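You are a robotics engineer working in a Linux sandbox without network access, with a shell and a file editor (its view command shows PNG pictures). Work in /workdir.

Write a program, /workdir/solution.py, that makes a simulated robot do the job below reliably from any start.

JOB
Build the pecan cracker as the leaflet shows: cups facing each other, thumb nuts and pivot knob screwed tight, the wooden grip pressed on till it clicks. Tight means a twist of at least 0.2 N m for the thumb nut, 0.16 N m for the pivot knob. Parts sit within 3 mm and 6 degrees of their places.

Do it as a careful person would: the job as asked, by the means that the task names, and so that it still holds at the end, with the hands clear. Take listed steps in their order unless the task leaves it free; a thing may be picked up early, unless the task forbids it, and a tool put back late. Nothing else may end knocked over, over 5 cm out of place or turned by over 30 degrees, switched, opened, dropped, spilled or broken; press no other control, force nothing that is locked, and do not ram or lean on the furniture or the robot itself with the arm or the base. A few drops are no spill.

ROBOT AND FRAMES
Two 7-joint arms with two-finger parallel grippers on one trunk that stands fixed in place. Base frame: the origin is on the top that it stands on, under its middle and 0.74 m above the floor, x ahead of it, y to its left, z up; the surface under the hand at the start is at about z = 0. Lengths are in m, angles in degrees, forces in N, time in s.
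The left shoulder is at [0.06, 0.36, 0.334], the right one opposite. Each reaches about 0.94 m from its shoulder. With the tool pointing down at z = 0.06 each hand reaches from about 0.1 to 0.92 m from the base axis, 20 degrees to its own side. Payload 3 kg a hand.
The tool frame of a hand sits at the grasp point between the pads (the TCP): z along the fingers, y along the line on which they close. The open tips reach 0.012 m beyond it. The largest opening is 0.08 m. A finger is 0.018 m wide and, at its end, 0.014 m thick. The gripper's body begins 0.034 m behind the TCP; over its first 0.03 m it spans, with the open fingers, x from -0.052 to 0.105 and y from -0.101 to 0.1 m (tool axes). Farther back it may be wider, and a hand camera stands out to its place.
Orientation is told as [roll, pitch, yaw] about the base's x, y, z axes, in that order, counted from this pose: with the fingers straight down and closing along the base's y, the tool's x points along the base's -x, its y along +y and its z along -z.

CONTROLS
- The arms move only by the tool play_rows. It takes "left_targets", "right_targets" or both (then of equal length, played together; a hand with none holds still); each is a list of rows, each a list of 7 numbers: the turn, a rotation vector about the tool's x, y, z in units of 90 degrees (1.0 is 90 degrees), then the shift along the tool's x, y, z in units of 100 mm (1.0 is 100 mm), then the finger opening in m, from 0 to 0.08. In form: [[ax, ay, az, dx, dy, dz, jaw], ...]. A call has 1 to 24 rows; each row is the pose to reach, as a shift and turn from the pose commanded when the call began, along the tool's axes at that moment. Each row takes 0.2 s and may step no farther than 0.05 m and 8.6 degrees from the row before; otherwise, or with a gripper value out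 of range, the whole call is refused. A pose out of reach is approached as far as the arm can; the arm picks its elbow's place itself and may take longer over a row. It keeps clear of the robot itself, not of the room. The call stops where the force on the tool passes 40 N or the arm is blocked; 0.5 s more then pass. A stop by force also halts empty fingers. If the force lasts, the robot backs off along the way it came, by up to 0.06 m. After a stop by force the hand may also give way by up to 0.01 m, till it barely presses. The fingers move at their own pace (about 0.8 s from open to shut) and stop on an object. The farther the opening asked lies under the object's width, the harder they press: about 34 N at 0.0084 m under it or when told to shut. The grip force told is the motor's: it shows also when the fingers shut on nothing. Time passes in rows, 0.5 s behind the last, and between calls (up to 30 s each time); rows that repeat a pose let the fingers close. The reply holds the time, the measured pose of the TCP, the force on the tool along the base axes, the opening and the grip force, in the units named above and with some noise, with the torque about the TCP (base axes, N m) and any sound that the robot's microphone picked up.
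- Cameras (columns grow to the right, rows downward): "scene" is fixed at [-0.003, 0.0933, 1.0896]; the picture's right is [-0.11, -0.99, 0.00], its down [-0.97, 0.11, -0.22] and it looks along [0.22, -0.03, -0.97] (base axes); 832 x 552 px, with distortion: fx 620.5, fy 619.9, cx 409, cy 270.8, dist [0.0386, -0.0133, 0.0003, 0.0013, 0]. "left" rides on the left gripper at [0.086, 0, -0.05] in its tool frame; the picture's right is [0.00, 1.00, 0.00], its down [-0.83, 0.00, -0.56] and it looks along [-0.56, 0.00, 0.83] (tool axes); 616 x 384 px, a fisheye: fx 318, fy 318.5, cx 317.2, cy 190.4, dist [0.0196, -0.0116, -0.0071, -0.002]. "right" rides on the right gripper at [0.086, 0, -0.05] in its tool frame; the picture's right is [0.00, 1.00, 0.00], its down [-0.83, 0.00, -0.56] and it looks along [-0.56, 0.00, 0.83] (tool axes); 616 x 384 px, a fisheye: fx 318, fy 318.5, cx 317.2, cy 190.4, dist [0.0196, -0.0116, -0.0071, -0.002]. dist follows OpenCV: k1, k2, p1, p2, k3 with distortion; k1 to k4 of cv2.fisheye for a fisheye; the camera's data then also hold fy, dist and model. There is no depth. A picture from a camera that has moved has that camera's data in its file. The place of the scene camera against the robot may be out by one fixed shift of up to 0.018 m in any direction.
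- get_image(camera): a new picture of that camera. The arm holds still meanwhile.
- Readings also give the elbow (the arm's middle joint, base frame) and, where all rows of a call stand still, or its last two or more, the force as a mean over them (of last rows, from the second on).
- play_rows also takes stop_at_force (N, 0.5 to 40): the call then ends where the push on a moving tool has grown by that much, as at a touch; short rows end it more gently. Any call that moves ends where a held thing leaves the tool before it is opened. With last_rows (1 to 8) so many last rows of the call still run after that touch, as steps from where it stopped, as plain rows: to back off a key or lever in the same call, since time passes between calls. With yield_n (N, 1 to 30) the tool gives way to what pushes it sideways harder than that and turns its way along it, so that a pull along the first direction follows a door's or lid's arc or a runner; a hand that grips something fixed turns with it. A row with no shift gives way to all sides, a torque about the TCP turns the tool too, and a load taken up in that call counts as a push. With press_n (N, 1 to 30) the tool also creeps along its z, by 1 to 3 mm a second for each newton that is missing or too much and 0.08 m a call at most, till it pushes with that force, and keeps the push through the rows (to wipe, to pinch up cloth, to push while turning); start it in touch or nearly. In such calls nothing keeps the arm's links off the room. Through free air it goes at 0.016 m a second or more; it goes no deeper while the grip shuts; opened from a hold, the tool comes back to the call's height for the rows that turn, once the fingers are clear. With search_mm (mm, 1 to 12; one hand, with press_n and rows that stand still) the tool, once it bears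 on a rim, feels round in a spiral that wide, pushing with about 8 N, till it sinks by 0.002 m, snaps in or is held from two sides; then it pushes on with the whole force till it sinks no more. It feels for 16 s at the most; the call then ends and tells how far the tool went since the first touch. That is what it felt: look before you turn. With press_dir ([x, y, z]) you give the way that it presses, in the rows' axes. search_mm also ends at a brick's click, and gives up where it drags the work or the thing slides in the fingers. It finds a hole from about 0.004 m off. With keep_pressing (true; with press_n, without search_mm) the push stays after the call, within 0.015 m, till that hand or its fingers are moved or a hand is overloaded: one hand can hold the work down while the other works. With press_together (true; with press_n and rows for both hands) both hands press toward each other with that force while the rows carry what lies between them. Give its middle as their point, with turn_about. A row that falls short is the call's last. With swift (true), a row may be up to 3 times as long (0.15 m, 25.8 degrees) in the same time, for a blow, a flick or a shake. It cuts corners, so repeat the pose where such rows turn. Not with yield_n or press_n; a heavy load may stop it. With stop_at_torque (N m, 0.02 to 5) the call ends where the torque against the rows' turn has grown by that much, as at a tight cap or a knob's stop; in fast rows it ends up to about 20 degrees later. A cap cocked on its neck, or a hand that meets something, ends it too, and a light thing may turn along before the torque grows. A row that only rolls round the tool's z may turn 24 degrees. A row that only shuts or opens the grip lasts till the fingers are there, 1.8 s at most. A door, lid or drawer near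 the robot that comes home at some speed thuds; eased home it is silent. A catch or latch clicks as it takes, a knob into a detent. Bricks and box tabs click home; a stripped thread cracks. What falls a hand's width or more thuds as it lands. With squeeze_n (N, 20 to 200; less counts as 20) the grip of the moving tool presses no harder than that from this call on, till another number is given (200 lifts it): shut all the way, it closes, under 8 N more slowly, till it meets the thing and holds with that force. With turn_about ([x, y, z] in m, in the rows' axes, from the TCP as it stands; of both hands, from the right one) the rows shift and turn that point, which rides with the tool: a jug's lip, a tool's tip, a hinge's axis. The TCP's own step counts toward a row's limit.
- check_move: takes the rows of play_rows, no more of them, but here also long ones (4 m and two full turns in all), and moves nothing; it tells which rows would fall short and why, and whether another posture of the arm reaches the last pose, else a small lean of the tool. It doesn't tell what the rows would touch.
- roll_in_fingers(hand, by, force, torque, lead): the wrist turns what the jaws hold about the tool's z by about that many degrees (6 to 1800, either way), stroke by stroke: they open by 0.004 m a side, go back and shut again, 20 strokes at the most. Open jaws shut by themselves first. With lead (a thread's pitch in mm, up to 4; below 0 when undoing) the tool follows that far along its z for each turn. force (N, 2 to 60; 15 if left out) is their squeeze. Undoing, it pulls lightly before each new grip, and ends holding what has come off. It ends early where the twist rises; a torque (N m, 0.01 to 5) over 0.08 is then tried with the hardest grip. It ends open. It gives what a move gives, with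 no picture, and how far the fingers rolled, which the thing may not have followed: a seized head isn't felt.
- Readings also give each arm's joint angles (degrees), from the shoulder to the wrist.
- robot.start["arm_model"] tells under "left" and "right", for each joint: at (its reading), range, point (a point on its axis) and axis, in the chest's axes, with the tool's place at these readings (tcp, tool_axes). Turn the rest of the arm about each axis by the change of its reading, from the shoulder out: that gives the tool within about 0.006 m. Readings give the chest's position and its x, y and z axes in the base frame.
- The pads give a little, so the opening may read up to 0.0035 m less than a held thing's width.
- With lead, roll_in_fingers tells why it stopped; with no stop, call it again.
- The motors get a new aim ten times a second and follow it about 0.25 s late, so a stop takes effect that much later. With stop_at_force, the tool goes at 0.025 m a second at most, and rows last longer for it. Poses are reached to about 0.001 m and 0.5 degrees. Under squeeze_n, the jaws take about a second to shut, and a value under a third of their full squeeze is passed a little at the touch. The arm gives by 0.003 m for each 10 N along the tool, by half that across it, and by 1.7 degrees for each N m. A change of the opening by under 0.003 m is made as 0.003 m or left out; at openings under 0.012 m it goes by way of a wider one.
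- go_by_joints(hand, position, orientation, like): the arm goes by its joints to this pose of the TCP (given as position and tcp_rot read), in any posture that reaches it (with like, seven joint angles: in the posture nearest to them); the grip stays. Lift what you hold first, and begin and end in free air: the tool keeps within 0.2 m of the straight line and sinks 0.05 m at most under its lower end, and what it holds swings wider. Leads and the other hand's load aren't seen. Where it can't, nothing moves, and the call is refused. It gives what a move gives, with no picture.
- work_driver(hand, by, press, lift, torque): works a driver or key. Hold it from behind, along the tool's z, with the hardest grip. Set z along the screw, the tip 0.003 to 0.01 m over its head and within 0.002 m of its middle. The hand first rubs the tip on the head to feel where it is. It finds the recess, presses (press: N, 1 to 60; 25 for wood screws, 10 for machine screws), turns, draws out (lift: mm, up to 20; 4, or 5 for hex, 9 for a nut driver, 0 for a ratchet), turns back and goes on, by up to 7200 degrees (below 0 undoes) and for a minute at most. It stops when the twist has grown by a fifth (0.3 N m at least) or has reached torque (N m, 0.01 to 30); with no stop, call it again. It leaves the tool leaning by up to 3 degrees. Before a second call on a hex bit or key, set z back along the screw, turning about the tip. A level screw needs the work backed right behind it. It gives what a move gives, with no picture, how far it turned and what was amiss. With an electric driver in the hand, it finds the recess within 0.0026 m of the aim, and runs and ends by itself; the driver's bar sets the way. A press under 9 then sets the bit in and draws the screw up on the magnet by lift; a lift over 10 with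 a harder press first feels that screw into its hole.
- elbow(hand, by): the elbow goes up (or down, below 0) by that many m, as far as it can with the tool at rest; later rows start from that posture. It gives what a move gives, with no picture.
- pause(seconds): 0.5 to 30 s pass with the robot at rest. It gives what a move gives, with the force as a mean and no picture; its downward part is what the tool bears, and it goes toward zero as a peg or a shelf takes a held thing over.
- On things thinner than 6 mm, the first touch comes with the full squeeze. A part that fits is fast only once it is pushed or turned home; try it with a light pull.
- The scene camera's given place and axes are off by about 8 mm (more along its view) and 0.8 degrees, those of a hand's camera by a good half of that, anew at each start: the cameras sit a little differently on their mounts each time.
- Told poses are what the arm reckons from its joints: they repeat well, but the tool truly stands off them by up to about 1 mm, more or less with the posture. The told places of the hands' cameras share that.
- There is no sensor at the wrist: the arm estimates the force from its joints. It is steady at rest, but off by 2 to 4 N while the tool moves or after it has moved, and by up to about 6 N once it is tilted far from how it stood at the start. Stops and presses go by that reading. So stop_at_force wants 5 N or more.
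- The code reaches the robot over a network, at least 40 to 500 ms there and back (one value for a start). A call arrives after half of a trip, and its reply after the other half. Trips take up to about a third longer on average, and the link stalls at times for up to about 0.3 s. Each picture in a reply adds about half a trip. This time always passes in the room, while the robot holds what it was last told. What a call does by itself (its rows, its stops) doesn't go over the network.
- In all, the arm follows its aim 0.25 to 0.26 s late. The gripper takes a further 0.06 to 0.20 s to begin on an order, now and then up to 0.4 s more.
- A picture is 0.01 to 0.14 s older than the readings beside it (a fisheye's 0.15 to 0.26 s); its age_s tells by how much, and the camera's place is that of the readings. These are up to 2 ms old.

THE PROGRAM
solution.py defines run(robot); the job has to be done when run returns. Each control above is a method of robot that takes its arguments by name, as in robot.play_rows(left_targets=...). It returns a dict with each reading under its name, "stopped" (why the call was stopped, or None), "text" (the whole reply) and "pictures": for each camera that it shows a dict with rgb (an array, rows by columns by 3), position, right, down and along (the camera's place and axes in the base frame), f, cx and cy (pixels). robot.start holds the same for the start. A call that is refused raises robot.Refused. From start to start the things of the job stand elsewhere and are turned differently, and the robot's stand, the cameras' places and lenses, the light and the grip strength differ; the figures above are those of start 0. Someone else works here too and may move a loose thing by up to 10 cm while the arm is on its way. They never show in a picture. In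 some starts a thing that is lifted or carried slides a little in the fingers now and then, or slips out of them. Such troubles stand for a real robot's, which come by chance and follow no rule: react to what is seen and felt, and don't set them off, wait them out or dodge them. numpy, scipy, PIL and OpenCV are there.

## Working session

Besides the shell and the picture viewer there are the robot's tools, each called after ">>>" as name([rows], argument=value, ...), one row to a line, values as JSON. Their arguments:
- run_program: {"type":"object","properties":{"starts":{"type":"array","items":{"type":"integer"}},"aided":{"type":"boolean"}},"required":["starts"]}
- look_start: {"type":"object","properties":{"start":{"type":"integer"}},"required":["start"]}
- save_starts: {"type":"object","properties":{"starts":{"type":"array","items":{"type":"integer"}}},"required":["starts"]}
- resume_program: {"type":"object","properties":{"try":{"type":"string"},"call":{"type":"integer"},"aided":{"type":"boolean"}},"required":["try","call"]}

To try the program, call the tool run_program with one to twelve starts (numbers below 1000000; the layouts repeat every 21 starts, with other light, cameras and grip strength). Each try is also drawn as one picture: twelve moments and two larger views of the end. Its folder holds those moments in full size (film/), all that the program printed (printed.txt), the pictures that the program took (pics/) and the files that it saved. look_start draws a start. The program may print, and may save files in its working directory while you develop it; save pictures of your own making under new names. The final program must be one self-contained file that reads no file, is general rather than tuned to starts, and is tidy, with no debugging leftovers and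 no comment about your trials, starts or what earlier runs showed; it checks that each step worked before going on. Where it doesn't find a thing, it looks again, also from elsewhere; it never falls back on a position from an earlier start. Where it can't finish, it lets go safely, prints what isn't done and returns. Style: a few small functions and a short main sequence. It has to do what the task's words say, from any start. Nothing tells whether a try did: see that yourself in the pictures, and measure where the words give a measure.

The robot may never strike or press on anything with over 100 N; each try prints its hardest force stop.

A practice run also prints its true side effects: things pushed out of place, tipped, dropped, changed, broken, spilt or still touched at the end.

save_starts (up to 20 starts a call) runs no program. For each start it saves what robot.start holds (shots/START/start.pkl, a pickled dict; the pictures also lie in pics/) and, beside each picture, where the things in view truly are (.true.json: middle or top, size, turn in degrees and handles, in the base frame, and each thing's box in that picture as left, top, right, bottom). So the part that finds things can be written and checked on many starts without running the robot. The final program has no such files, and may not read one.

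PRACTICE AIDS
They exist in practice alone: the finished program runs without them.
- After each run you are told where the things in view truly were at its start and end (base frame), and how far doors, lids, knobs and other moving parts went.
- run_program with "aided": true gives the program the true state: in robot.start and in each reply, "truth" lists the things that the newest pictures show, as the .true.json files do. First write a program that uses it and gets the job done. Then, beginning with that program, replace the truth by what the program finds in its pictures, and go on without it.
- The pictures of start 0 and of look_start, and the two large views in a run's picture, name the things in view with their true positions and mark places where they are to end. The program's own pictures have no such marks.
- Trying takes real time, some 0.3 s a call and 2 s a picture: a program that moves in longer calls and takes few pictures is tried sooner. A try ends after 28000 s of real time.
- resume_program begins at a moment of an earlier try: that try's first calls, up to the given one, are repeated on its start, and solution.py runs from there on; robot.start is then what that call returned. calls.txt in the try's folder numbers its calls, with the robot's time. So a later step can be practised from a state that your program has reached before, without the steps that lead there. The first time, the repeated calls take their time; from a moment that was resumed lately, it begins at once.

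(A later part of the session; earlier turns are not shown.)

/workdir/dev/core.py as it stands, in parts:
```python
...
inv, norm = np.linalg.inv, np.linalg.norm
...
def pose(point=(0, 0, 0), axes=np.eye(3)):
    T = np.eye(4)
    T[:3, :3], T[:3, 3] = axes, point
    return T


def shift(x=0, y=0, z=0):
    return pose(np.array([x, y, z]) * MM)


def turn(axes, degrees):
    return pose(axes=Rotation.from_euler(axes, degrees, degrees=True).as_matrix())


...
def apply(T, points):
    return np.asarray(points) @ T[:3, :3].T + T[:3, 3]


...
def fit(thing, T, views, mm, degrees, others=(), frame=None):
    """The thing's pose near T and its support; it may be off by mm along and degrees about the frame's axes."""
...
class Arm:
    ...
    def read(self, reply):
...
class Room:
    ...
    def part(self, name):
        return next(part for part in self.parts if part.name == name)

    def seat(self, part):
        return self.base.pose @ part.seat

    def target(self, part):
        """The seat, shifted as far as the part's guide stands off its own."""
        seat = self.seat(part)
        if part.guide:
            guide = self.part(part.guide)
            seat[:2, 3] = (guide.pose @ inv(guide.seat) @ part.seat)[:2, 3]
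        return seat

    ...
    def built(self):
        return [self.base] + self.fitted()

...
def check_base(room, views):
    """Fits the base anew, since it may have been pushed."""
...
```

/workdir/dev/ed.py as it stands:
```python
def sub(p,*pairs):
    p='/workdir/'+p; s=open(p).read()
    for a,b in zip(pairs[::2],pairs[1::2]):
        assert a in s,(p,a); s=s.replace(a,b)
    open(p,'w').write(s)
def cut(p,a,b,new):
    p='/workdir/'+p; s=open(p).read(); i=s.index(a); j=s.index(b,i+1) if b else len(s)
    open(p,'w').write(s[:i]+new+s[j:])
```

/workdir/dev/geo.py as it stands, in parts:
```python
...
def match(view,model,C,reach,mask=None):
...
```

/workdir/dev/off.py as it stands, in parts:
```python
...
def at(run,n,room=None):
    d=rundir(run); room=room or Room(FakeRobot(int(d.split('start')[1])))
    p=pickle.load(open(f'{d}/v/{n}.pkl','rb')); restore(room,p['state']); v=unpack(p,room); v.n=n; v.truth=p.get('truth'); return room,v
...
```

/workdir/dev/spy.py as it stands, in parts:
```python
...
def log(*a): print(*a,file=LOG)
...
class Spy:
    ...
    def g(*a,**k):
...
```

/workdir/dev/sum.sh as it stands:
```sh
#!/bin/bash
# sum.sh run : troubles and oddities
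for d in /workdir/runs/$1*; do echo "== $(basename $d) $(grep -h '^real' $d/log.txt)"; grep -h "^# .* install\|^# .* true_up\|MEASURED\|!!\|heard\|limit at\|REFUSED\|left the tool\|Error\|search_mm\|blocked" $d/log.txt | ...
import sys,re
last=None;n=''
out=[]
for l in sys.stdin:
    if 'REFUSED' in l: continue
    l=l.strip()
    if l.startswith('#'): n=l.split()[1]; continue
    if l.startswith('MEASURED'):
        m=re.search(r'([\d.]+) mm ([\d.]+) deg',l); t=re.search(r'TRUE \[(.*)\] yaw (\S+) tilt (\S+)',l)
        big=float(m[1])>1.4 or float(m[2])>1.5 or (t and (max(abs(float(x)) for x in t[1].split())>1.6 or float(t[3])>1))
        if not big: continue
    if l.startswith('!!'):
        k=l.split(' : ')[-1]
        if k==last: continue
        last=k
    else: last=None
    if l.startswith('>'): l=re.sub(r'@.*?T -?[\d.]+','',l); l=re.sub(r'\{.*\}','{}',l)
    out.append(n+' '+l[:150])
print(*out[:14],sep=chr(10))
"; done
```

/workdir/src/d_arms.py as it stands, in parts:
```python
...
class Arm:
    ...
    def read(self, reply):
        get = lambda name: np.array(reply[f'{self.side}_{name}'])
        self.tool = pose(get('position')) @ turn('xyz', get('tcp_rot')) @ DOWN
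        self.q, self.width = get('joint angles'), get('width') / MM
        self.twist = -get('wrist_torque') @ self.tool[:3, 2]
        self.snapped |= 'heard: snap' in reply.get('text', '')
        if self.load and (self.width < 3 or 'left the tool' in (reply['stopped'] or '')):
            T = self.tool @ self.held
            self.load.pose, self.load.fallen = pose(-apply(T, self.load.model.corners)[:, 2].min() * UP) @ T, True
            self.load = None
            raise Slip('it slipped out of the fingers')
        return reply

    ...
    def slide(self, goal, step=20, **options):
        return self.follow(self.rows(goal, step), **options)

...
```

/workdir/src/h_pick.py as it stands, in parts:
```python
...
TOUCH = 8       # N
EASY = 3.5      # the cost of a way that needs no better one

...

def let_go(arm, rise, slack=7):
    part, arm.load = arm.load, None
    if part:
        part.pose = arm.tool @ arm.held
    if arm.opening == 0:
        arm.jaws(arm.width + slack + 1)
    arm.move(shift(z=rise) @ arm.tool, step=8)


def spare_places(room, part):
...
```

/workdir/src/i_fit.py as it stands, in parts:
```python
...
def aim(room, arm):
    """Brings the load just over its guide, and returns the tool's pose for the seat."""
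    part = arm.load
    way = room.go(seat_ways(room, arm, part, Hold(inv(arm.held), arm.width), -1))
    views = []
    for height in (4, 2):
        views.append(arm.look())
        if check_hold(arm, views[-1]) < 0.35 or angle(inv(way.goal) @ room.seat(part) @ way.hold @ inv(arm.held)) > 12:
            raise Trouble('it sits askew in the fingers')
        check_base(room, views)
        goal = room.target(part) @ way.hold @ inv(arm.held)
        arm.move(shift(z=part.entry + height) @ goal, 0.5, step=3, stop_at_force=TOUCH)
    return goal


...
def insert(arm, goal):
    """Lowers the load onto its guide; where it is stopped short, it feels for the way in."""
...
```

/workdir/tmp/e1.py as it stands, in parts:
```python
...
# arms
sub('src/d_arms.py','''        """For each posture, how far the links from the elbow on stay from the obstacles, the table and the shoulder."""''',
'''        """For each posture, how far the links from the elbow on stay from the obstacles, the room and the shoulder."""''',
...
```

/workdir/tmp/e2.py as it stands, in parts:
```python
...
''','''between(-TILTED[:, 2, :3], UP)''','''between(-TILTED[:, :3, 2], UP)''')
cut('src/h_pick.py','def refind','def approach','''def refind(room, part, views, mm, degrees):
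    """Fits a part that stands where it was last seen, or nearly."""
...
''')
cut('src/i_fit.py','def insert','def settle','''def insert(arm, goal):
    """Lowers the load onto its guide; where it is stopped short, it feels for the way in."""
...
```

View /workdir/tmp/a.jpg

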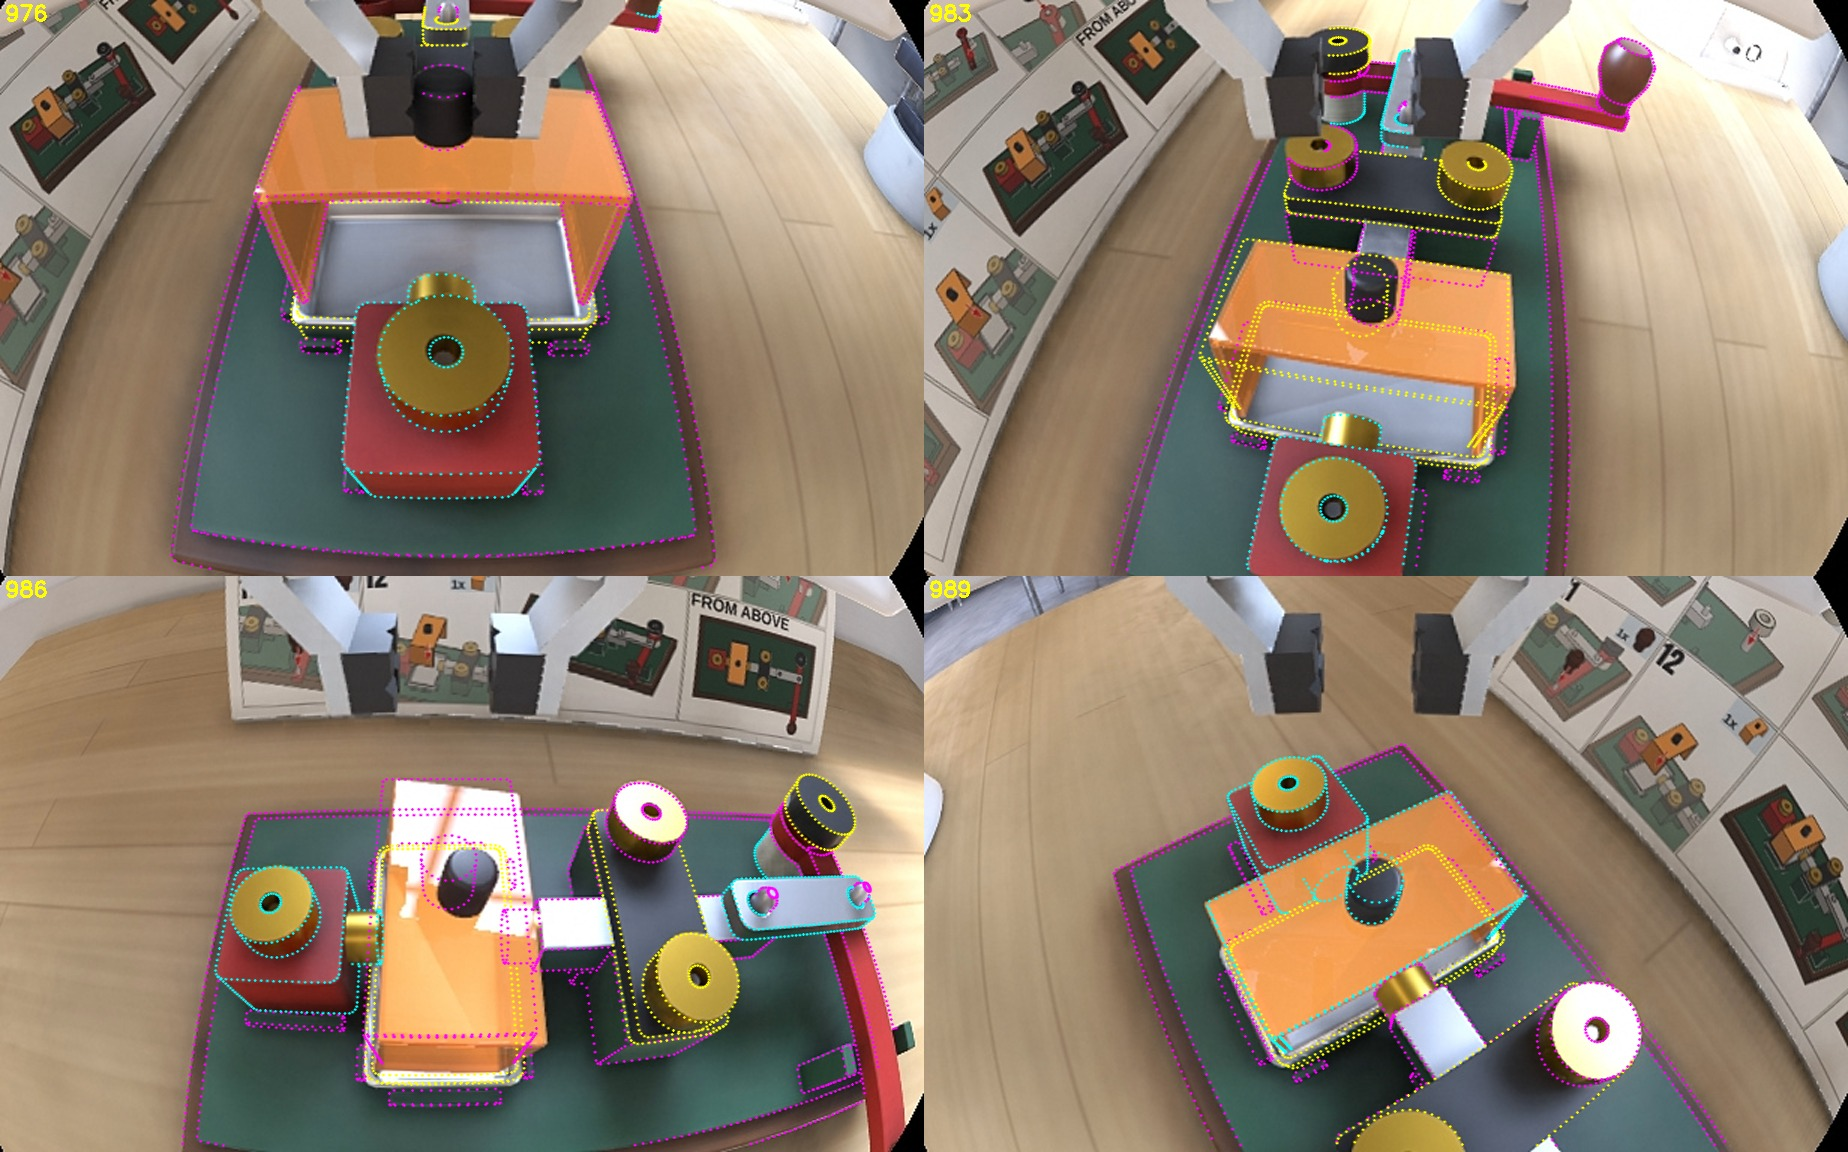

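```bash
cd /workdir; python3 - <<'E'
import glob,re
for d in sorted(glob.glob('runs/02[5-9]_*')):
    L=open(d+'/log.txt').read().splitlines(); out=[]; on=False
    for i,l in enumerate(L):
        if re.match(r'# \d+ install',l): on='guard' in l
        if on and re.match(r'# \d+ insert',l):
            z=lambda s: float(re.search(r'@ \[\s*\S+\s+\S+\s+([\d.]+)',s)[1])
            prev=next(x for x in L[i::-1] if x.startswith('    >')); nxt=[]
            for x in L[i+1:]:
                if x.startswith('#'): break
                if x.startswith('    >'): nxt.append('%.1f'%(z(x)-z(prev)+10))
            m=next((x for x in L[i:] if 'MEASURED shell guard' in x),''); t=re.search(r'TRUE (.*)',m)
            out.append(' '.join(nxt)+' '+(t[1] if t else ''))
    if out: print(d[5:],'|'.join(out))
E
```

```text
026_start15 1.7 1.3 1.4 1.4 1.4 1.4 [0.1 0.1 3.1] yaw 0 tilt 0|1.4 1.9 1.2 0.9 0.9 0.5 [0.1 0.1 3.1] yaw 0 tilt 0|6.9 0.8 0.8 0.6 0.9 0.2 [0.1 0.1 3.1] yaw 0 tilt 0|7.5 0.2 0.1 -0.2 0.0 -0.2 [0.1 0.1 3.1] yaw 0 tilt 0|0.5 -0.5 -0.5 [0.1 0.1 3.1] yaw 0 tilt 0|0.2 -0.2 -0.1 -1.0 -0.8 [ 1.1 -1.9  3.1] yaw 179 tilt 0|1.2 1.0 1.0 0.5 0.5 -0.4 |-0.5 -0.9 -0.7 -0.6 -0.4 -0.9 |6.3 0.8 0.8 0.7 0.8 1.8 
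027_start1 0.2 [-0.2 -2.2  0.7] yaw -180 tilt 0
027_start11 1.1 [-0.2  0.7  0.6] yaw 0 tilt 0
027_start12 1.5 [0.1 0.1 0.6] yaw -180 tilt 0
027_start17 2.7 -2.8 -1.8 [ 0.6 16.2 -1.3] yaw 0 tilt 3|1.2 0.6 0.8 [0.3 2.9 0.6] yaw -180 tilt 0
027_start19 0.0 [-1.2 -0.2  0.6] yaw 0 tilt 0
027_start2 0.3 [1.  0.2 0.6] yaw -180 tilt 0
027_start7 0.3 [1.1 1.  0.6] yaw 0 tilt 0
028_start0 -0.1 [1.1 0.  0.6] yaw 0 tilt 0
028_start13 -0.4 [ 2.2 -0.6  0.6] yaw -180 tilt 0
028_start16 0.6 [-0.5 -0.7  0.6] yaw 0 tilt 0
028_start20 -0.2 [0.1 0.9 0.6] yaw 0 tilt 0
028_start4 5.9 -0.2 -0.2 [-1.  -0.2  0.7] yaw -180 tilt 0
029_start22 -0.2 [-0.1 -1.2  0.7] yaw 0 tilt 0
029_start27 0.0 [1.  1.2 0.6] yaw -1 tilt 0
029_start30 0.3 [1.  1.2 0.6] yaw -180 tilt 0
029_start32 4.4 [ 0.9 -0.1  0.6] yaw 1 tilt 0
029_start33 0.8 [0.1 1.  0.6] yaw 0 tilt 0
029_start35 0.3 [ 0.1 -1.   0.6] yaw -179 tilt 0
029_start36 0.4 [1.1 0.1 0.6] yaw 179 tilt 0
029_start39 1.8 [-0.1  1.2  0.7] yaw -180 tilt 0
029_start40 0.0 [-0.3 -1.3  0.6] yaw 0 tilt 0
029_start41 4.8 [ 2.1 -1.1  3.6] yaw 0 tilt 10|5.0 [-0.9  1.   3.6] yaw 179 tilt 5|4.0 [0.1 1.9 3.6] yaw 0 tilt 5|3.3 [0.1 1.9 3.6] yaw -180 tilt 5|0.3 [0.1 0.9 0.6] yaw 0 tilt 0
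```

```bash
cd /workdir/dev; export OPENBLAS_NUM_THREADS=1; cat > t33.py <<'E'
from off import *
import re
for d in sorted(glob.glob('/workdir/runs/029_*')):
    run=os.path.basename(d); L=open(d+'/log.txt').read().splitlines(); on=None
    for l in L:
        m=re.match(r'# \d+ install (.*)',l)
        if m: on=m[1]
        m=re.match(r'\s+fit base \[(\d+), (\d+)\]',l)
        if m and on==sys.argv[1]:
            room,v1=at(run,int(m[1])); room,v2=at(run,int(m[2]),room)
            if not v2.load: continue
            check_base(room,[v1,v2]); part=room.part(on); g=room.part(part.guide); old=room.target(part)
            g.pose,s=fit(g,g.pose,[v1,v2],(1,1,0.2),(0,0,0.5),room.built())
            ref='lever grip' if on=='grip' else 'shell pan'
            tr=[t for t in v2.truth if t['name']=='shell pan']; b=[t for t in v2.truth if t['name']=='cracker base']
            B=pose((*b[0]['centre'][:2],0))@turn('z',b[0]['yaw'])
            f=lambda T:((inv(room.seat(part))@T)[:2,3]*1e3).round(1)
            print(run[4:],m[2],'old',f(old),'new',f(room.target(part)),'%.2f'%s,'true',tr and on!='grip' and ((apply(inv(B),tr[0]['centre'])-g.seat[:3,3])*1e3).round(1)[:2])
E
python3 t33.py "shell guard"; python3 t33.py grip
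```

```text
start22 1101 old [-0.9 -0.3] new [-0.7  0.1] 0.74 true [-0.  -0.2]
start27 1056 old [ 0.8 -0.9] new [ 0.2 -0.6] 0.67 true [1.  0.2]
start30 1032 old [0.6 0.3] new [ 0.3 -0.3] 0.77 true [1.  0.2]
start32 1025 old [0.1 0.7] new [ 0.8 -0. ] 0.70 true [ 0.9 -0.1]
start33 1022 old [ 0.9 -0.3] new [ 0.6 -0.6] 0.68 true [1.1 0. ]
start35 1064 old [ 0.2 -0.4] new [-0.3 -0.1] 0.74 true [0.1 0. ]
start36 1048 old [-0.7  0.6] new [-0.7  0.3] 0.74 true [0.1 1.1]
start39 1181 old [-0.2 -0.4] new [ 0.7 -0.8] 0.64 true [1.  0.3]
start40 1082 old [ 0.2 -0.7] new [ 0.7 -0.5] 0.80 true [-0.2 -0.3]
start41 976 old [0.  0.5] new [1.2 0.1] 0.75 true [ 0.1 -0.1]
start41 1017 old [0.  0.5] new [-0.4 -1. ] 0.80 true [-0.9 -1. ]
start41 1055 old [0.  0.5] new [-0.8 -1.2] 0.83 true [-0.9 -1. ]
start41 1146 old [0.  0.5] new [-0.6 -1.9] 0.77 true [-0.9 -1. ]
start41 1189 old [0.  0.5] new [-0.3  0.4] 0.68 true [-0.9 -1. ]
start22 1032 old [ 0.9 -0.3] new [ 1.8 -0.3] 0.68 true False
start27 977 old [ 0.4 -0.1] new [-0.3 -1.3] 0.58 true False
start30 987 old [-0.4 -0.1] new [-2.3 -0.6] 0.69 true False
start32 976 old [0.5 0.7] new [-0.6 -0.3] 0.59 true False
start33 924 old [-0.4  0.5] new [-0.2 -0.5] 0.70 true False
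start35 999 old [ 0.4 -0.5] new [0.  0.5] 0.60 true False
start36 962 old [0.2 0.1] new [-2.  -0.1] 0.77 true False
start39 1132 old [-0.2  0.8] new [0.5 0.9] 0.61 true False
start40 1037 old [-0.1 -0.1] new [-0.1 -0. ] 0.53 true False
start41 930 old [0.6 0.4] new [-0.2 -0.9] 0.73 true False
```

```bash
cd /workdir; export OPENBLAS_NUM_THREADS=1; python3 - <<'E'
import sys; sys.path.insert(0,'dev')
from ed import *
sub('src/i_fit.py',"""        check_base(room, views)
        goal = room.target""","""        check_base(room, views)
        if part.guide == 'shell pan':
            pan = room.part(part.guide)
            pan.pose = fit(pan, pan.pose, views, (1, 1, 0.2), (0, 0, 0.5), room.built())[0]
        goal = room.target""")
E
grep -B7 "TROUBLE in .*does not reach" runs/029_start33/log.txt | grep -v "^    look" | cut -c1-330 | head -8; echo; grep -h "best_sighting\|spot grip\|spot shell guard" runs/029_start35/log.txt | cut -c1-200; dev/sum.sh 029 | grep MEASURED | cut -c1-150
```

```text
    > 979 1867s r go_by_joints   @ [239.4 189.7 122. ] [-0.2, 0.1, 44.9] w34.8 F [1.1, 0.8, -0.6] T 0.08 [46, 26, 26, 121, -18, 38, 39] 
    > 980 1868s r go_by_joints   @ [211.1 217.7 122.1] [-0.2, 0.1, 44.9] w34.8 F [0.0, 1.0, 0.2] T -0.14 [50, 28, 26, 116, -19, 40, 43] 
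    > 981 1870s r play_rows 1x[ 0. -0.  0.]  @ [211.4 218.5 122.2] [-0.1, 0.1, 44.9] w32.0 F [0.3, 0.3, 0.4] T -0.1  
   fit shell guard [983] (4, 4, 0.5) -> 0.74 moved [0.2 0.2 0.2] [ 0.  -0.  -0.3]
    > 984 1873s r play_rows 3x[0.  0.6 8. ] {'stop_at_force': 8} @ [210.2 218.3 114.4] [0.2, -0.2, 44.5] w32.0 F [0.9, 1.0, 1.4] T 0.02  
    > 985 1876s r play_rows 15x[-0.7 -0.3 57.2] {'stop_at_force': 8} @ [210.5 218.8  79.2] [0.1, -0.1, 44.6] w32.0 F [-0.3, 0.8, 1.1] T -0.16 [52, 33, 23, 116, -22, 35, 45] right hand out of reach, approached as far as the arm can: row 10 (row 10: the arm would meet the robot's body; short by 0.004 m and 0.0 degrees)
!! TROUBLE in pick shell guard : the hand does not reach there
!! TROUBLE in install shell guard : the hand does not reach there

   spot grip [ 170. -485.   14.]
   spot shell guard [513. 193.  28.]
   best_sighting grip [966, 969] 0.57 ([375.0, -465.0, 14.0], 'lean 90', array([-0.64, -0.77,  0.  ])) | TRUE [([0.374, -0.465, 0.014], 108.0, 90)] 1.5s
   best_sighting shell guard [1030, 1033] 0.85 ([573.0, 165.0, 29.0], 'lean 0', array([-0.,  0.,  1.])) | TRUE [([0.572, 0.166, 0.029], 28.0, 0)] 5.8s
   best_sighting shell guard [1036, 1039, 1030, 1033] 0.86 ([573.0, 165.0, 28.0], 'lean 0', array([-0., -0.,  1.])) | TRUE [([0.572, 0.166, 0.029], 28.0, 0)] 8.2s
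193 MEASURED ram 3.0 mm 0.5 deg [ 3.  -0.2  0.2] [ 0.  -0.  -0.5] | TRUE [ 2.9 -0.3  0.3] yaw 0 tilt 0
1005 MEASURED grip 1.5 mm 0.0 deg [-1.3  0.2  0.6] [   0.    -0.  -165.1] | TRUE [-1.2  1.1  0.5] yaw 15 tilt 0
1056 MEASURED shell guard 1.6 mm 0.0 deg [-1.1 -1.2  0.2] [-0. -0. -0.] | TRUE [-0.1 -1.2  0.7] yaw 0 tilt 0
867 MEASURED ram 1.1 mm 0.1 deg [0.8 0.8 0.2] [ 0.1  0.  -0. ] | TRUE [2.2 0.6 0.3] yaw 0 tilt 0
920 MEASURED grip 1.2 mm 0.1 deg [-0.5  0.7  0.8] [  -0.1    0.  -134.6] | TRUE [0.5 1.7 0.5] yaw 55 tilt 0
899 MEASURED grip 2.5 mm 0.0 deg [ 2.5 -0.3  0.3] [ -0.    0.  -14.6] | TRUE [ 2.  -0.   0.5] yaw 165 tilt 0
855 MEASURED ram 0.9 mm 1.7 deg [ 0.9  0.1 -0. ] [0.1 0.1 1.7] | TRUE [0.9 0.3 0.3] yaw 1 tilt 0
909 MEASURED grip 1.7 mm 0.1 deg [1.6 0.3 0.5] [ 0.1  0.1 15. ] | TRUE [ 0.9 -0.1  0.5] yaw -166 tilt 0
816 MEASURED spacer 0.5 mm 0.1 deg [0.3 0.5 0. ] [  -0.1   -0.  -150.4] | TRUE [0.2 1.8 0. ] yaw -120 tilt 0
1072 MEASURED toggle link 1.2 mm 0.3 deg [0.2 1.1 0.4] [ -0.   -0.1 179.7] | TRUE [0.6 1.8 0. ] yaw 179 tilt 0
886 MEASURED grip 1.6 mm 0.0 deg [-1.5 -0.4  0.4] [   0.     0.  -135.4] | TRUE [-1.9 -0.9  0.5] yaw 56 tilt 0
953 MEASURED shell guard 4.3 mm 7.0 deg [-0.6 -0.1  3.4] [ -0.2  -7.  179.8] | TRUE [ 2.1 -1.1  3.6] yaw 0 tilt 10
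992 MEASURED shell guard 4.5 mm 5.4 deg [-0.5  4.2  4.3] [ 5.3 -0.2 -1. ] | TRUE [-0.9  1.   3.6] yaw 179 tilt 5
1035 MEASURED shell guard 4.9 mm 5.5 deg [0.3 5.4 4.3] [  -5.5    0.3 -179.7] | TRUE [0.1 1.9 3.6] yaw 0 tilt 5
1123 MEASURED shell guard 4.3 mm 5.0 deg [-0.4  5.   3.6] [ 4.9  0.6 -0.1] | TRUE [0.1 1.9 3.6] yaw -180 tilt 5
```

```bash
cd /workdir; export OPENBLAS_NUM_THREADS=1; python3 - <<'E'
import sys; sys.path.insert(0,'dev')
from ed import *
sub('src/d_arms.py',"""        self.twist = -get('wrist_torque') @ self.tool[:3, 2]
""","""        self.push, self.twist = get('contact_force')[2], -get('wrist_torque') @ self.tool[:3, 2]
""")
sub('src/h_pick.py',"""def let_go(arm, rise, slack=7):
    part, arm.load = arm.load, None
    if part:
        part.pose = arm.tool @ arm.held
    if arm.opening == 0:
""",'''def let_go(arm, rise, slack=7):
    """Eases the push, so that the hand does not spring down, then opens the jaws and rises."""
    part, arm.load = arm.load, None
    if part:
        part.pose = arm.tool @ arm.held
    if arm.push > 3:
        arm.slide(shift(z=min(GIVE * (arm.push - 2), 2)) @ arm.tool)
    if arm.opening == 0:
''',"""EASY = 3.5 ""","""GIVE = 0.3      # mm that an arm gives for each N
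EASY = 3.5 """)
E
python3 dev/build.py dev/spy.py dev/x_drop.py
```

```text
1847 lines
```

>>> run_program(starts=[47,52,60,46,43,50,59,44], aided=true)

```text
start 47: the program ran to its end; ended at 3129 s after 1554 calls; force stops 0; side effects: none; picture: runs/030_start47/film.png
truly, at the start (base frame, m): cracker base middle [0.355, 0.05, 0.038], turned -90.0 degrees; shell pan middle [0.435, 0.321, 0.006], turned -106.0 degrees; anvil block middle [0.259, 0.468, 0.016], turned 7.0 degrees; ram bar middle [0.207, 0.092, 0.017], turned 14.0 degrees; keeper plate middle [0.134, 0.195, 0.004], turned -23.0 degrees; pivot spacer middle [0.175, -0.002, 0.01], turned -73.0 degrees; cracker lever middle [0.48, -0.023, 0.013], turned 5.0 degrees; toggle link middle [0.144, -0.167, 0.004], turned 48.0 degrees; shell guard middle [0.53, 0.436, 0.029], turned -132.0 degrees; thumb nut middle [0.317, 0.424, 0.007], turned -11.0 degrees; thumb nut middle [0.306, 0.337, 0.007], turned -147.0 degrees; thumb nut middle [0.494, 0.146, 0.007], turned 90.0 degrees; pivot knob middle [0.291, -0.365, 0.008], turned 2.0 degrees; lever grip middle [0.468, -0.225, 0.014], turned 62.0 degrees; leaflet middle [0.635, 0.153, 0.133], turned -88.0 degrees
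truly, at the end (base frame, m): cracker base middle [0.356, 0.05, 0.038], turned -90.0 degrees; shell pan middle [0.355, 0.104, 0.033], turned -91.0 degrees; anvil block middle [0.356, 0.15, 0.043], turned -90.0 degrees; ram bar middle [0.356, 0.034, 0.056], turned -89.0 degrees; keeper plate middle [0.355, 0.037, 0.062], turned 90.0 degrees; pivot spacer middle [0.398, -0.059, 0.037], turned 78.0 degrees; cracker lever middle [0.327, -0.06, 0.06], turned -90.0 degrees; toggle link middle [0.357, -0.033, 0.061], turned 90.0 degrees; shell guard middle [0.355, 0.104, 0.06], turned 90.0 degrees; thumb nut middle [0.356, 0.154, 0.066], turned 133.0 degrees; thumb nut middle [0.328, 0.037, 0.073], turned 163.0 degrees; thumb nut middle [0.384, 0.037, 0.073], turned -99.0 degrees; pivot knob middle [0.398, -0.06, 0.065], turned -156.0 degrees; lever grip middle [0.249, -0.06, 0.077], turned -46.0 degrees
ram: it slipped out of the fingers
thumb nut: it slipped out of the fingers
thumb nut: it slipped out of the fingers
thumb nut: it slipped out of the fingers
thumb nut: it is nowhere to be seen
lever: it slipped out of the fingers
toggle link: it slipped out of the fingers
toggle link: the fingers did not close on it
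shell guard: it slipped out of the fingers

start 52: the program ran to its end; ended at 2068 s after 1222 calls; force stops 0; side effects: none; picture: runs/030_start52/film.png
truly, at the start (base frame, m): cracker base middle [0.389, 0.045, 0.038], turned -82.0 degrees; shell pan middle [0.351, 0.301, 0.006], turned -63.0 degrees; anvil block middle [0.254, 0.336, 0.016], turned -179.0 degrees; ram bar middle [0.217, 0.061, 0.017], turned -45.0 degrees; keeper plate middle [0.171, 0.17, 0.004], turned 178.0 degrees; pivot spacer middle [0.239, -0.204, 0.01], turned 112.0 degrees; cracker lever middle [0.387, -0.151, 0.013], turned -91.0 degrees; toggle link middle [0.097, -0.023, 0.004], turned -148.0 degrees; shell guard middle [0.261, 0.478, 0.029], turned 117.0 degrees; thumb nut middle [0.108, 0.23, 0.007], turned 18.0 degrees; thumb nut middle [0.254, 0.142, 0.007], turned 167.0 degrees; thumb nut middle [0.453, 0.315, 0.007], turned 44.0 degrees; pivot knob middle [0.351, -0.27, 0.008], turned -36.0 degrees; lever grip middle [0.228, -0.136, 0.014], turned 131.0 degrees; leaflet middle [0.647, 0.082, 0.133], turned -91.0 degrees
truly, at the end (base frame, m): cracker base middle [0.388, 0.044, 0.038], turned -83.0 degrees; shell pan middle [0.38, 0.097, 0.033], turned -82.0 degrees; anvil block middle [0.375, 0.143, 0.043], turned -82.0 degrees; ram bar middle [0.39, 0.028, 0.056], turned -82.0 degrees; keeper plate middle [0.389, 0.032, 0.062], turned 97.0 degrees; pivot spacer middle [0.444, -0.059, 0.037], turned 60.0 degrees; cracker lever middle [0.373, -0.068, 0.06], turned -83.0 degrees; toggle link middle [0.399, -0.037, 0.061], turned -82.0 degrees; shell guard middle [0.38, 0.098, 0.06], turned 97.0 degrees; thumb nut middle [0.375, 0.147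, 0.066], turned -111.0 degrees; thumb nut middle [0.418, 0.035, 0.073], turned -164.0 degrees; thumb nut middle [0.362, 0.028, 0.073], turned -113.0 degrees; pivot knob middle [0.444, -0.059, 0.065], turned 54.0 degrees; lever grip middle [0.296, -0.078, 0.077], turned -63.0 degrees
ram: it slipped out of the fingers
thumb nut: it is not where it was
thumb nut: it slipped out of the fingers
thumb nut: it slipped out of the fingers
grip: it slipped out of the fingers

start 60: the program ran to its end; ended at 3174 s after 1798 calls; force stops 0; side effects: none; picture: runs/030_start60/film.png
truly, at the start (base frame, m): cracker base middle [0.364, 0.161, 0.038], turned -94.0 degrees; shell pan middle [0.392, 0.405, 0.006], turned -105.0 degrees; anvil block middle [0.291, 0.483, 0.016], turned -8.0 degrees; ram bar middle [0.147, 0.251, 0.017], turned 51.0 degrees; keeper plate middle [0.211, 0.096, 0.004], turned 59.0 degrees; pivot spacer middle [0.212, -0.003, 0.01], turned 44.0 degrees; cracker lever middle [0.187, -0.131, 0.013], turned -40.0 degrees; toggle link middle [0.332, -0.09, 0.004], turned 97.0 degrees; shell guard middle [0.381, 0.487, 0.029], turned -106.0 degrees; thumb nut middle [0.237, 0.252, 0.007], turned -81.0 degrees; thumb nut middle [0.51, 0.366, 0.007], turned 38.0 degrees; thumb nut middle [0.252, 0.369, 0.007], turned 54.0 degrees; pivot knob middle [0.372, -0.211, 0.008], turned -96.0 degrees; lever grip middle [0.437, -0.165, 0.014], turned -46.0 degrees; leaflet middle [0.637, 0.03, 0.133], turned -95.0 degrees
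truly, at the end (base frame, m): cracker base middle [0.363, 0.161, 0.038], turned -94.0 degrees; shell pan middle [0.368, 0.216, 0.033], turned 86.0 degrees; anvil block middle [0.37, 0.26, 0.043], turned -94.0 degrees; ram bar middle [0.363, 0.146, 0.056], turned -93.0 degrees; keeper plate middle [0.364, 0.148, 0.062], turned -94.0 degrees; pivot spacer middle [0.398, 0.049, 0.037], turned -79.0 degrees; cracker lever middle [0.326, 0.054, 0.06], turned -94.0 degrees; toggle link middle [0.359, 0.079, 0.061], turned 86.0 degrees; shell guard middle [0.367, 0.215, 0.06], turned 86.0 degrees; thumb nut middle [0.39, 0.146, 0.073], turned 32.0 degrees; thumb nut middle [0.335, 0.15, 0.073], turned 131.0 degrees; thumb nut middle [0.37, 0.265, 0.066], turned -62.0 degrees; pivot knob middle [0.398, 0.049, 0.065], turned -56.0 degrees; lever grip middle [0.249, 0.059, 0.077], turned -77.0 degrees
shell pan: it slipped out of the fingers
anvil: it slipped out of the fingers
ram: the place is out of reach
ram: it slipped out of the fingers
thumb nut: it slipped out of the fingers
thumb nut: it slipped out of the fingers
thumb nut: it slipped out of the fingers
lever: it slipped out of the fingers
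pivot knob: it slipped out of the fingers
pivot knob: it is nowhere to be seen

start 46: the program ran to its end; ended at 2019 s after 1191 calls; force stops 0; side effects: none; picture: runs/030_start46/film.png
truly, at the start (base frame, m): cracker base middle [0.364, -0.123, 0.038], turned -85.0 degrees; shell pan middle [0.427, 0.235, 0.006], turned -108.0 degrees; anvil block middle [0.292, 0.164, 0.016], turned 22.0 degrees; ram bar middle [0.166, -0.109, 0.017], turned 3.0 degrees; keeper plate middle [0.105, -0.218, 0.004], turned -47.0 degrees; pivot spacer middle [0.158, -0.497, 0.01], turned 2.0 degrees; cracker lever middle [0.348, -0.462, 0.013], turned -89.0 degrees; toggle link middle [0.419, -0.348, 0.004], turned -42.0 degrees; shell guard middle [0.153, 0.016, 0.029], turned 13.0 degrees; thumb nut middle [0.144, 0.144, 0.007], turned 19.0 degrees; thumb nut middle [0.237, -0.221, 0.007], turned 75.0 degrees; thumb nut middle [0.307, 0.1, 0.007], turned 52.0 degrees; pivot knob middle [0.335, -0.348, 0.008], turned -119.0 degrees; lever grip middle [0.321, -0.574, 0.014], turned -143.0 degrees; leaflet middle [0.606, -0.146, 0.133], turned -88.0 degrees
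truly, at the end (base frame, m): cracker base middle [0.364, -0.123, 0.038], turned -86.0 degrees; shell pan middle [0.359, -0.069, 0.033], turned -85.0 degrees; anvil block middle [0.356, -0.024, 0.043], turned -86.0 degrees; ram bar middle [0.366, -0.138, 0.056], turned -86.0 degrees; keeper plate middle [0.366, -0.135, 0.062], turned 94.0 degrees; pivot spacer middle [0.414, -0.229, 0.037], turned 38.0 degrees; cracker lever middle [0.343, -0.235, 0.06], turned -86.0 degrees; toggle link middle [0.371, -0.205, 0.061], turned -85.0 degrees; shell guard middle [0.36, -0.068, 0.06], turned 94.0 degrees; thumb nut middle [0.337, -0.138, 0.073], turned 173.0 degrees; thumb nut middle [0.356, -0.019, 0.066], turned 121.0 degrees; thumb nut middle [0.393, -0.134, 0.073], turned 116.0 degrees; pivot knob middle [0.414, -0.229, 0.065], turned 5.0 degrees; lever grip middle [0.266, -0.241, 0.077], turned 122.0 degrees
shell pan: the hand met something
anvil: it slipped out of the fingers
keeper plate: it slipped out of the fingers
grip: it slipped out of the fingers
grip: it is not where it was
grip: it is not where it was

start 43: the program ran to its end; ended at 3043 s after 1730 calls; force stops 0; side effects: none; picture: runs/030_start43/film.png
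truly, at the start (base frame, m): cracker base middle [0.378, 0.134, 0.038], turned 94.0 degrees; shell pan middle [0.454, 0.509, 0.006], turned 135.0 degrees; anvil block middle [0.298, 0.436, 0.016], turned -99.0 degrees; ram bar middle [0.099, 0.155, 0.017], turned 134.0 degrees; keeper plate middle [0.131, -0.188, 0.004], turned 138.0 degrees; pivot spacer middle [0.329, -0.151, 0.01], turned -49.0 degrees; cracker lever middle [0.37, -0.078, 0.013], turned -85.0 degrees; toggle link middle [0.327, -0.241, 0.004], turned -4.0 degrees; shell guard middle [0.24, 0.547, 0.029], turned 85.0 degrees; thumb nut middle [0.516, 0.422, 0.007], turned -136.0 degrees; thumb nut middle [0.36, 0.399, 0.007], turned 170.0 degrees; thumb nut middle [0.184, 0.41, 0.007], turned 53.0 degrees; pivot knob middle [0.229, 0.2, 0.008], turned -40.0 degrees; lever grip middle [0.162, 0.017, 0.014], turned 115.0 degrees; leaflet middle [0.628, 0.089, 0.133], turned -80.0 degrees
truly, at the end (base frame, m): cracker base middle [0.378, 0.135, 0.038], turned 94.0 degrees; shell pan middle [0.381, 0.081, 0.033], turned 94.0 degrees; anvil block middle [0.385, 0.037, 0.043], turned 94.0 degrees; ram bar middle [0.377, 0.15, 0.056], turned 93.0 degrees; keeper plate middle [0.378, 0.148, 0.062], turned -86.0 degrees; pivot spacer middle [0.329, 0.241, 0.037], turned 37.0 degrees; cracker lever middle [0.4, 0.246, 0.06], turned 94.0 degrees; toggle link middle [0.373, 0.216, 0.061], turned 95.0 degrees; shell guard middle [0.382, 0.08, 0.06], turned 94.0 degrees; thumb nut middle [0.405, 0.149, 0.073], turned 61.0 degrees; thumb nut middle [0.385, 0.031, 0.066], turned -85.0 degrees; thumb nut middle [0.349, 0.146, 0.073], turned -162.0 degrees; pivot knob middle [0.329, 0.241, 0.065], turned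 -70.0 degrees; lever grip middle [0.478, 0.252, 0.077], turned 108.0 degrees
thumb nut: it slipped out of the fingers
thumb nut: it slipped out of the fingers
pivot knob: it slipped out of the fingers
shell guard: it slipped out of the fingers
shell guard: it slipped out of the fingers
shell guard: it slipped out of the fingers
shell guard: it slipped out of the fingers
shell guard: it slipped out of the fingers
shell guard: it slipped out of the fingers
shell guard: it slipped out of the fingers
shell guard: the hand met something

start 50: the program ran to its end; ended at 2341 s after 1323 calls; force stops 1, the hardest at 40 N; side effects: none; picture: runs/030_start50/film.png
truly, at the start (base frame, m): cracker base middle [0.337, -0.162, 0.038], turned -91.0 degrees; shell pan middle [0.371, 0.101, 0.006], turned 1.0 degrees; anvil block middle [0.127, 0.08, 0.016], turned -157.0 degrees; ram bar middle [0.107, -0.123, 0.017], turned -176.0 degrees; keeper plate middle [0.291, 0.074, 0.004], turned 145.0 degrees; pivot spacer middle [0.38, -0.517, 0.01], turned -23.0 degrees; cracker lever middle [0.368, -0.355, 0.013], turned -90.0 degrees; toggle link middle [0.238, -0.559, 0.004], turned -129.0 degrees; shell guard middle [0.488, 0.075, 0.029], turned -52.0 degrees; thumb nut middle [0.245, 0.219, 0.007], turned 21.0 degrees; thumb nut middle [0.482, -0.043, 0.007], turned -129.0 degrees; thumb nut middle [0.402, 0.224, 0.007], turned 135.0 degrees; pivot knob middle [0.312, -0.414, 0.008], turned 112.0 degrees; lever grip middle [0.239, -0.399, 0.014], turned -8.0 degrees; leaflet middle [0.653, -0.203, 0.133], turned -89.0 degrees
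truly, at the end (base frame, m): cracker base middle [0.336, -0.161, 0.038], turned -92.0 degrees; shell pan middle [0.337, -0.108, 0.033], turned -92.0 degrees; anvil block middle [0.338, -0.062, 0.043], turned -92.0 degrees; ram bar middle [0.335, -0.176, 0.056], turned -92.0 degrees; keeper plate middle [0.335, -0.173, 0.062], turned 89.0 degrees; pivot spacer middle [0.374, -0.273, 0.037], turned 125.0 degrees; cracker lever middle [0.303, -0.271, 0.06], turned -91.0 degrees; toggle link middle [0.333, -0.244, 0.061], turned 89.0 degrees; shell guard middle [0.337, -0.109, 0.06], turned -92.0 degrees; thumb nut middle [0.339, -0.057, 0.066], turned 45.0 degrees; thumb nut middle [0.307, -0.173, 0.073], turned -99.0 degrees; thumb nut middle [0.363, -0.175, 0.073], turned 149.0 degrees; pivot knob middle [0.374, -0.272, 0.065], turned -27.0 degrees; lever grip middle [0.225, -0.27, 0.077], turned 102.0 degrees
thumb nut: it slipped out of the fingers
pivot knob: it slipped out of the fingers

start 59: the program ran to its end; ended at 3012 s after 1453 calls; force stops 0; side effects: none; picture: runs/030_start59/film.png
truly, at the start (base frame, m): cracker base middle [0.344, -0.019, 0.038], turned -103.0 degrees; shell pan middle [0.315, 0.378, 0.006], turned -174.0 degrees; anvil block middle [0.125, 0.238, 0.016], turned -145.0 degrees; ram bar middle [0.183, -0.27, 0.017], turned 177.0 degrees; keeper plate middle [0.201, -0.326, 0.004], turned 92.0 degrees; pivot spacer middle [0.122, 0.043, 0.01], turned -119.0 degrees; cracker lever middle [0.374, -0.232, 0.013], turned -95.0 degrees; toggle link middle [0.079, -0.17, 0.004], turned 46.0 degrees; shell guard middle [0.254, 0.267, 0.029], turned -29.0 degrees; thumb nut middle [0.173, -0.015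, 0.007], turned 120.0 degrees; thumb nut middle [0.553, 0.21, 0.007], turned 122.0 degrees; thumb nut middle [0.347, 0.232, 0.007], turned 114.0 degrees; pivot knob middle [0.388, -0.297, 0.008], turned -108.0 degrees; lever grip middle [0.375, -0.388, 0.014], turned -52.0 degrees; leaflet middle [0.595, -0.122, 0.133], turned -95.0 degrees
truly, at the end (base frame, m): cracker base middle [0.343, -0.019, 0.038], turned -103.0 degrees; shell pan middle [0.356, 0.034, 0.033], turned 77.0 degrees; anvil block middle [0.366, 0.078, 0.043], turned -103.0 degrees; ram bar middle [0.339, -0.034, 0.056], turned -103.0 degrees; keeper plate middle [0.34, -0.031, 0.062], turned -104.0 degrees; pivot spacer middle [0.358, -0.135, 0.037], turned 158.0 degrees; cracker lever middle [0.289, -0.119, 0.06], turned -103.0 degrees; toggle link middle [0.324, -0.099, 0.061], turned -103.0 degrees; shell guard middle [0.356, 0.033, 0.06], turned -103.0 degrees; thumb nut middle [0.367, -0.038, 0.073], turned -175.0 degrees; thumb nut middle [0.312, -0.025, 0.073], turned 139.0 degrees; thumb nut middle [0.367, 0.083, 0.066], turned 145.0 degrees; pivot knob middle [0.358, -0.135, 0.065], turned -58.0 degrees; lever grip middle [0.213, -0.101, 0.077], turned 76.0 degrees
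anvil: it slipped out of the fingers
anvil: it is not where it was
thumb nut: it slipped out of the fingers
spacer: it slipped out of the fingers
lever: it slipped out of the fingers
toggle link: it slipped out of the fingers
grip: it slipped out of the fingers
shell guard: it is not down in its seat
shell guard: it slipped out of the fingers

start 44: the program ran to its end; ended at 1602 s after 656 calls; force stops 0; side effects: none; picture: runs/030_start44/film.png
truly, at the start (base frame, m): cracker base middle [0.366, 0.033, 0.038], turned -93.0 degrees; shell pan middle [0.142, 0.148, 0.006], turned 82.0 degrees; anvil block middle [0.373, 0.312, 0.016], turned 60.0 degrees; ram bar middle [0.168, -0.108, 0.017], turned -171.0 degrees; keeper plate middle [0.145, 0.035, 0.004], turned 63.0 degrees; pivot spacer middle [0.265, -0.192, 0.01], turned -60.0 degrees; cracker lever middle [0.389, -0.174, 0.013], turned -84.0 degrees; toggle link middle [0.408, -0.335, 0.004], turned -102.0 degrees; shell guard middle [0.366, 0.43, 0.029], turned -77.0 degrees; thumb nut middle [0.096, 0.217, 0.007], turned 140.0 degrees; thumb nut middle [0.285, 0.327, 0.007], turned 102.0 degrees; thumb nut middle [0.463, 0.287, 0.007], turned -51.0 degrees; pivot knob middle [0.067, -0.125, 0.008], turned 166.0 degrees; lever grip middle [0.098, -0.23, 0.014], turned -117.0 degrees; leaflet middle [0.604, 0.126, 0.133], turned -90.0 degrees
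truly, at the end (base frame, m): cracker base middle [0.366, 0.033, 0.038], turned -93.0 degrees; shell pan middle [0.66, -0.046, 0.009], turned 118.0 degrees; anvil block middle [0.373, 0.312, 0.016], turned 60.0 degrees; ram bar middle [0.168, -0.108, 0.017], turned -171.0 degrees; keeper plate middle [0.145, 0.035, 0.004], turned 63.0 degrees; pivot spacer middle [0.265, -0.192, 0.01], turned -60.0 degrees; cracker lever middle [0.389, -0.174, 0.013], turned -84.0 degrees; toggle link middle [0.408, -0.335, 0.004], turned -102.0 degrees; shell guard middle [0.366, 0.43, 0.029], turned -77.0 degrees; thumb nut middle [0.096, 0.217, 0.007], turned 140.0 degrees; thumb nut middle [0.285, 0.327, 0.007], turned 102.0 degrees; thumb nut middle [0.463, 0.287, 0.007], turned -51.0 degrees; pivot knob middle [0.067, -0.125, 0.008], turned 166.0 degrees; lever grip middle [0.098, -0.23, 0.014], turned -117.0 degrees
shell pan: it slipped out of the fingers
shell pan: it slipped out of the fingers
shell pan: the place is out of reach
shell pan: the place is out of reach
shell pan: the place is out of reach
shell pan: the place is out of reach
shell pan: the place is out of reach
shell pan: the place is out of reach
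shell pan: the place is out of reach
Stopped at shell pan: the place is out of reach. Not fitted: shell pan, anvil, ram, keeper plate, thumb nut, thumb nut, thumb nut, spacer, lever, pivot knob, toggle link, grip, shell guard
```

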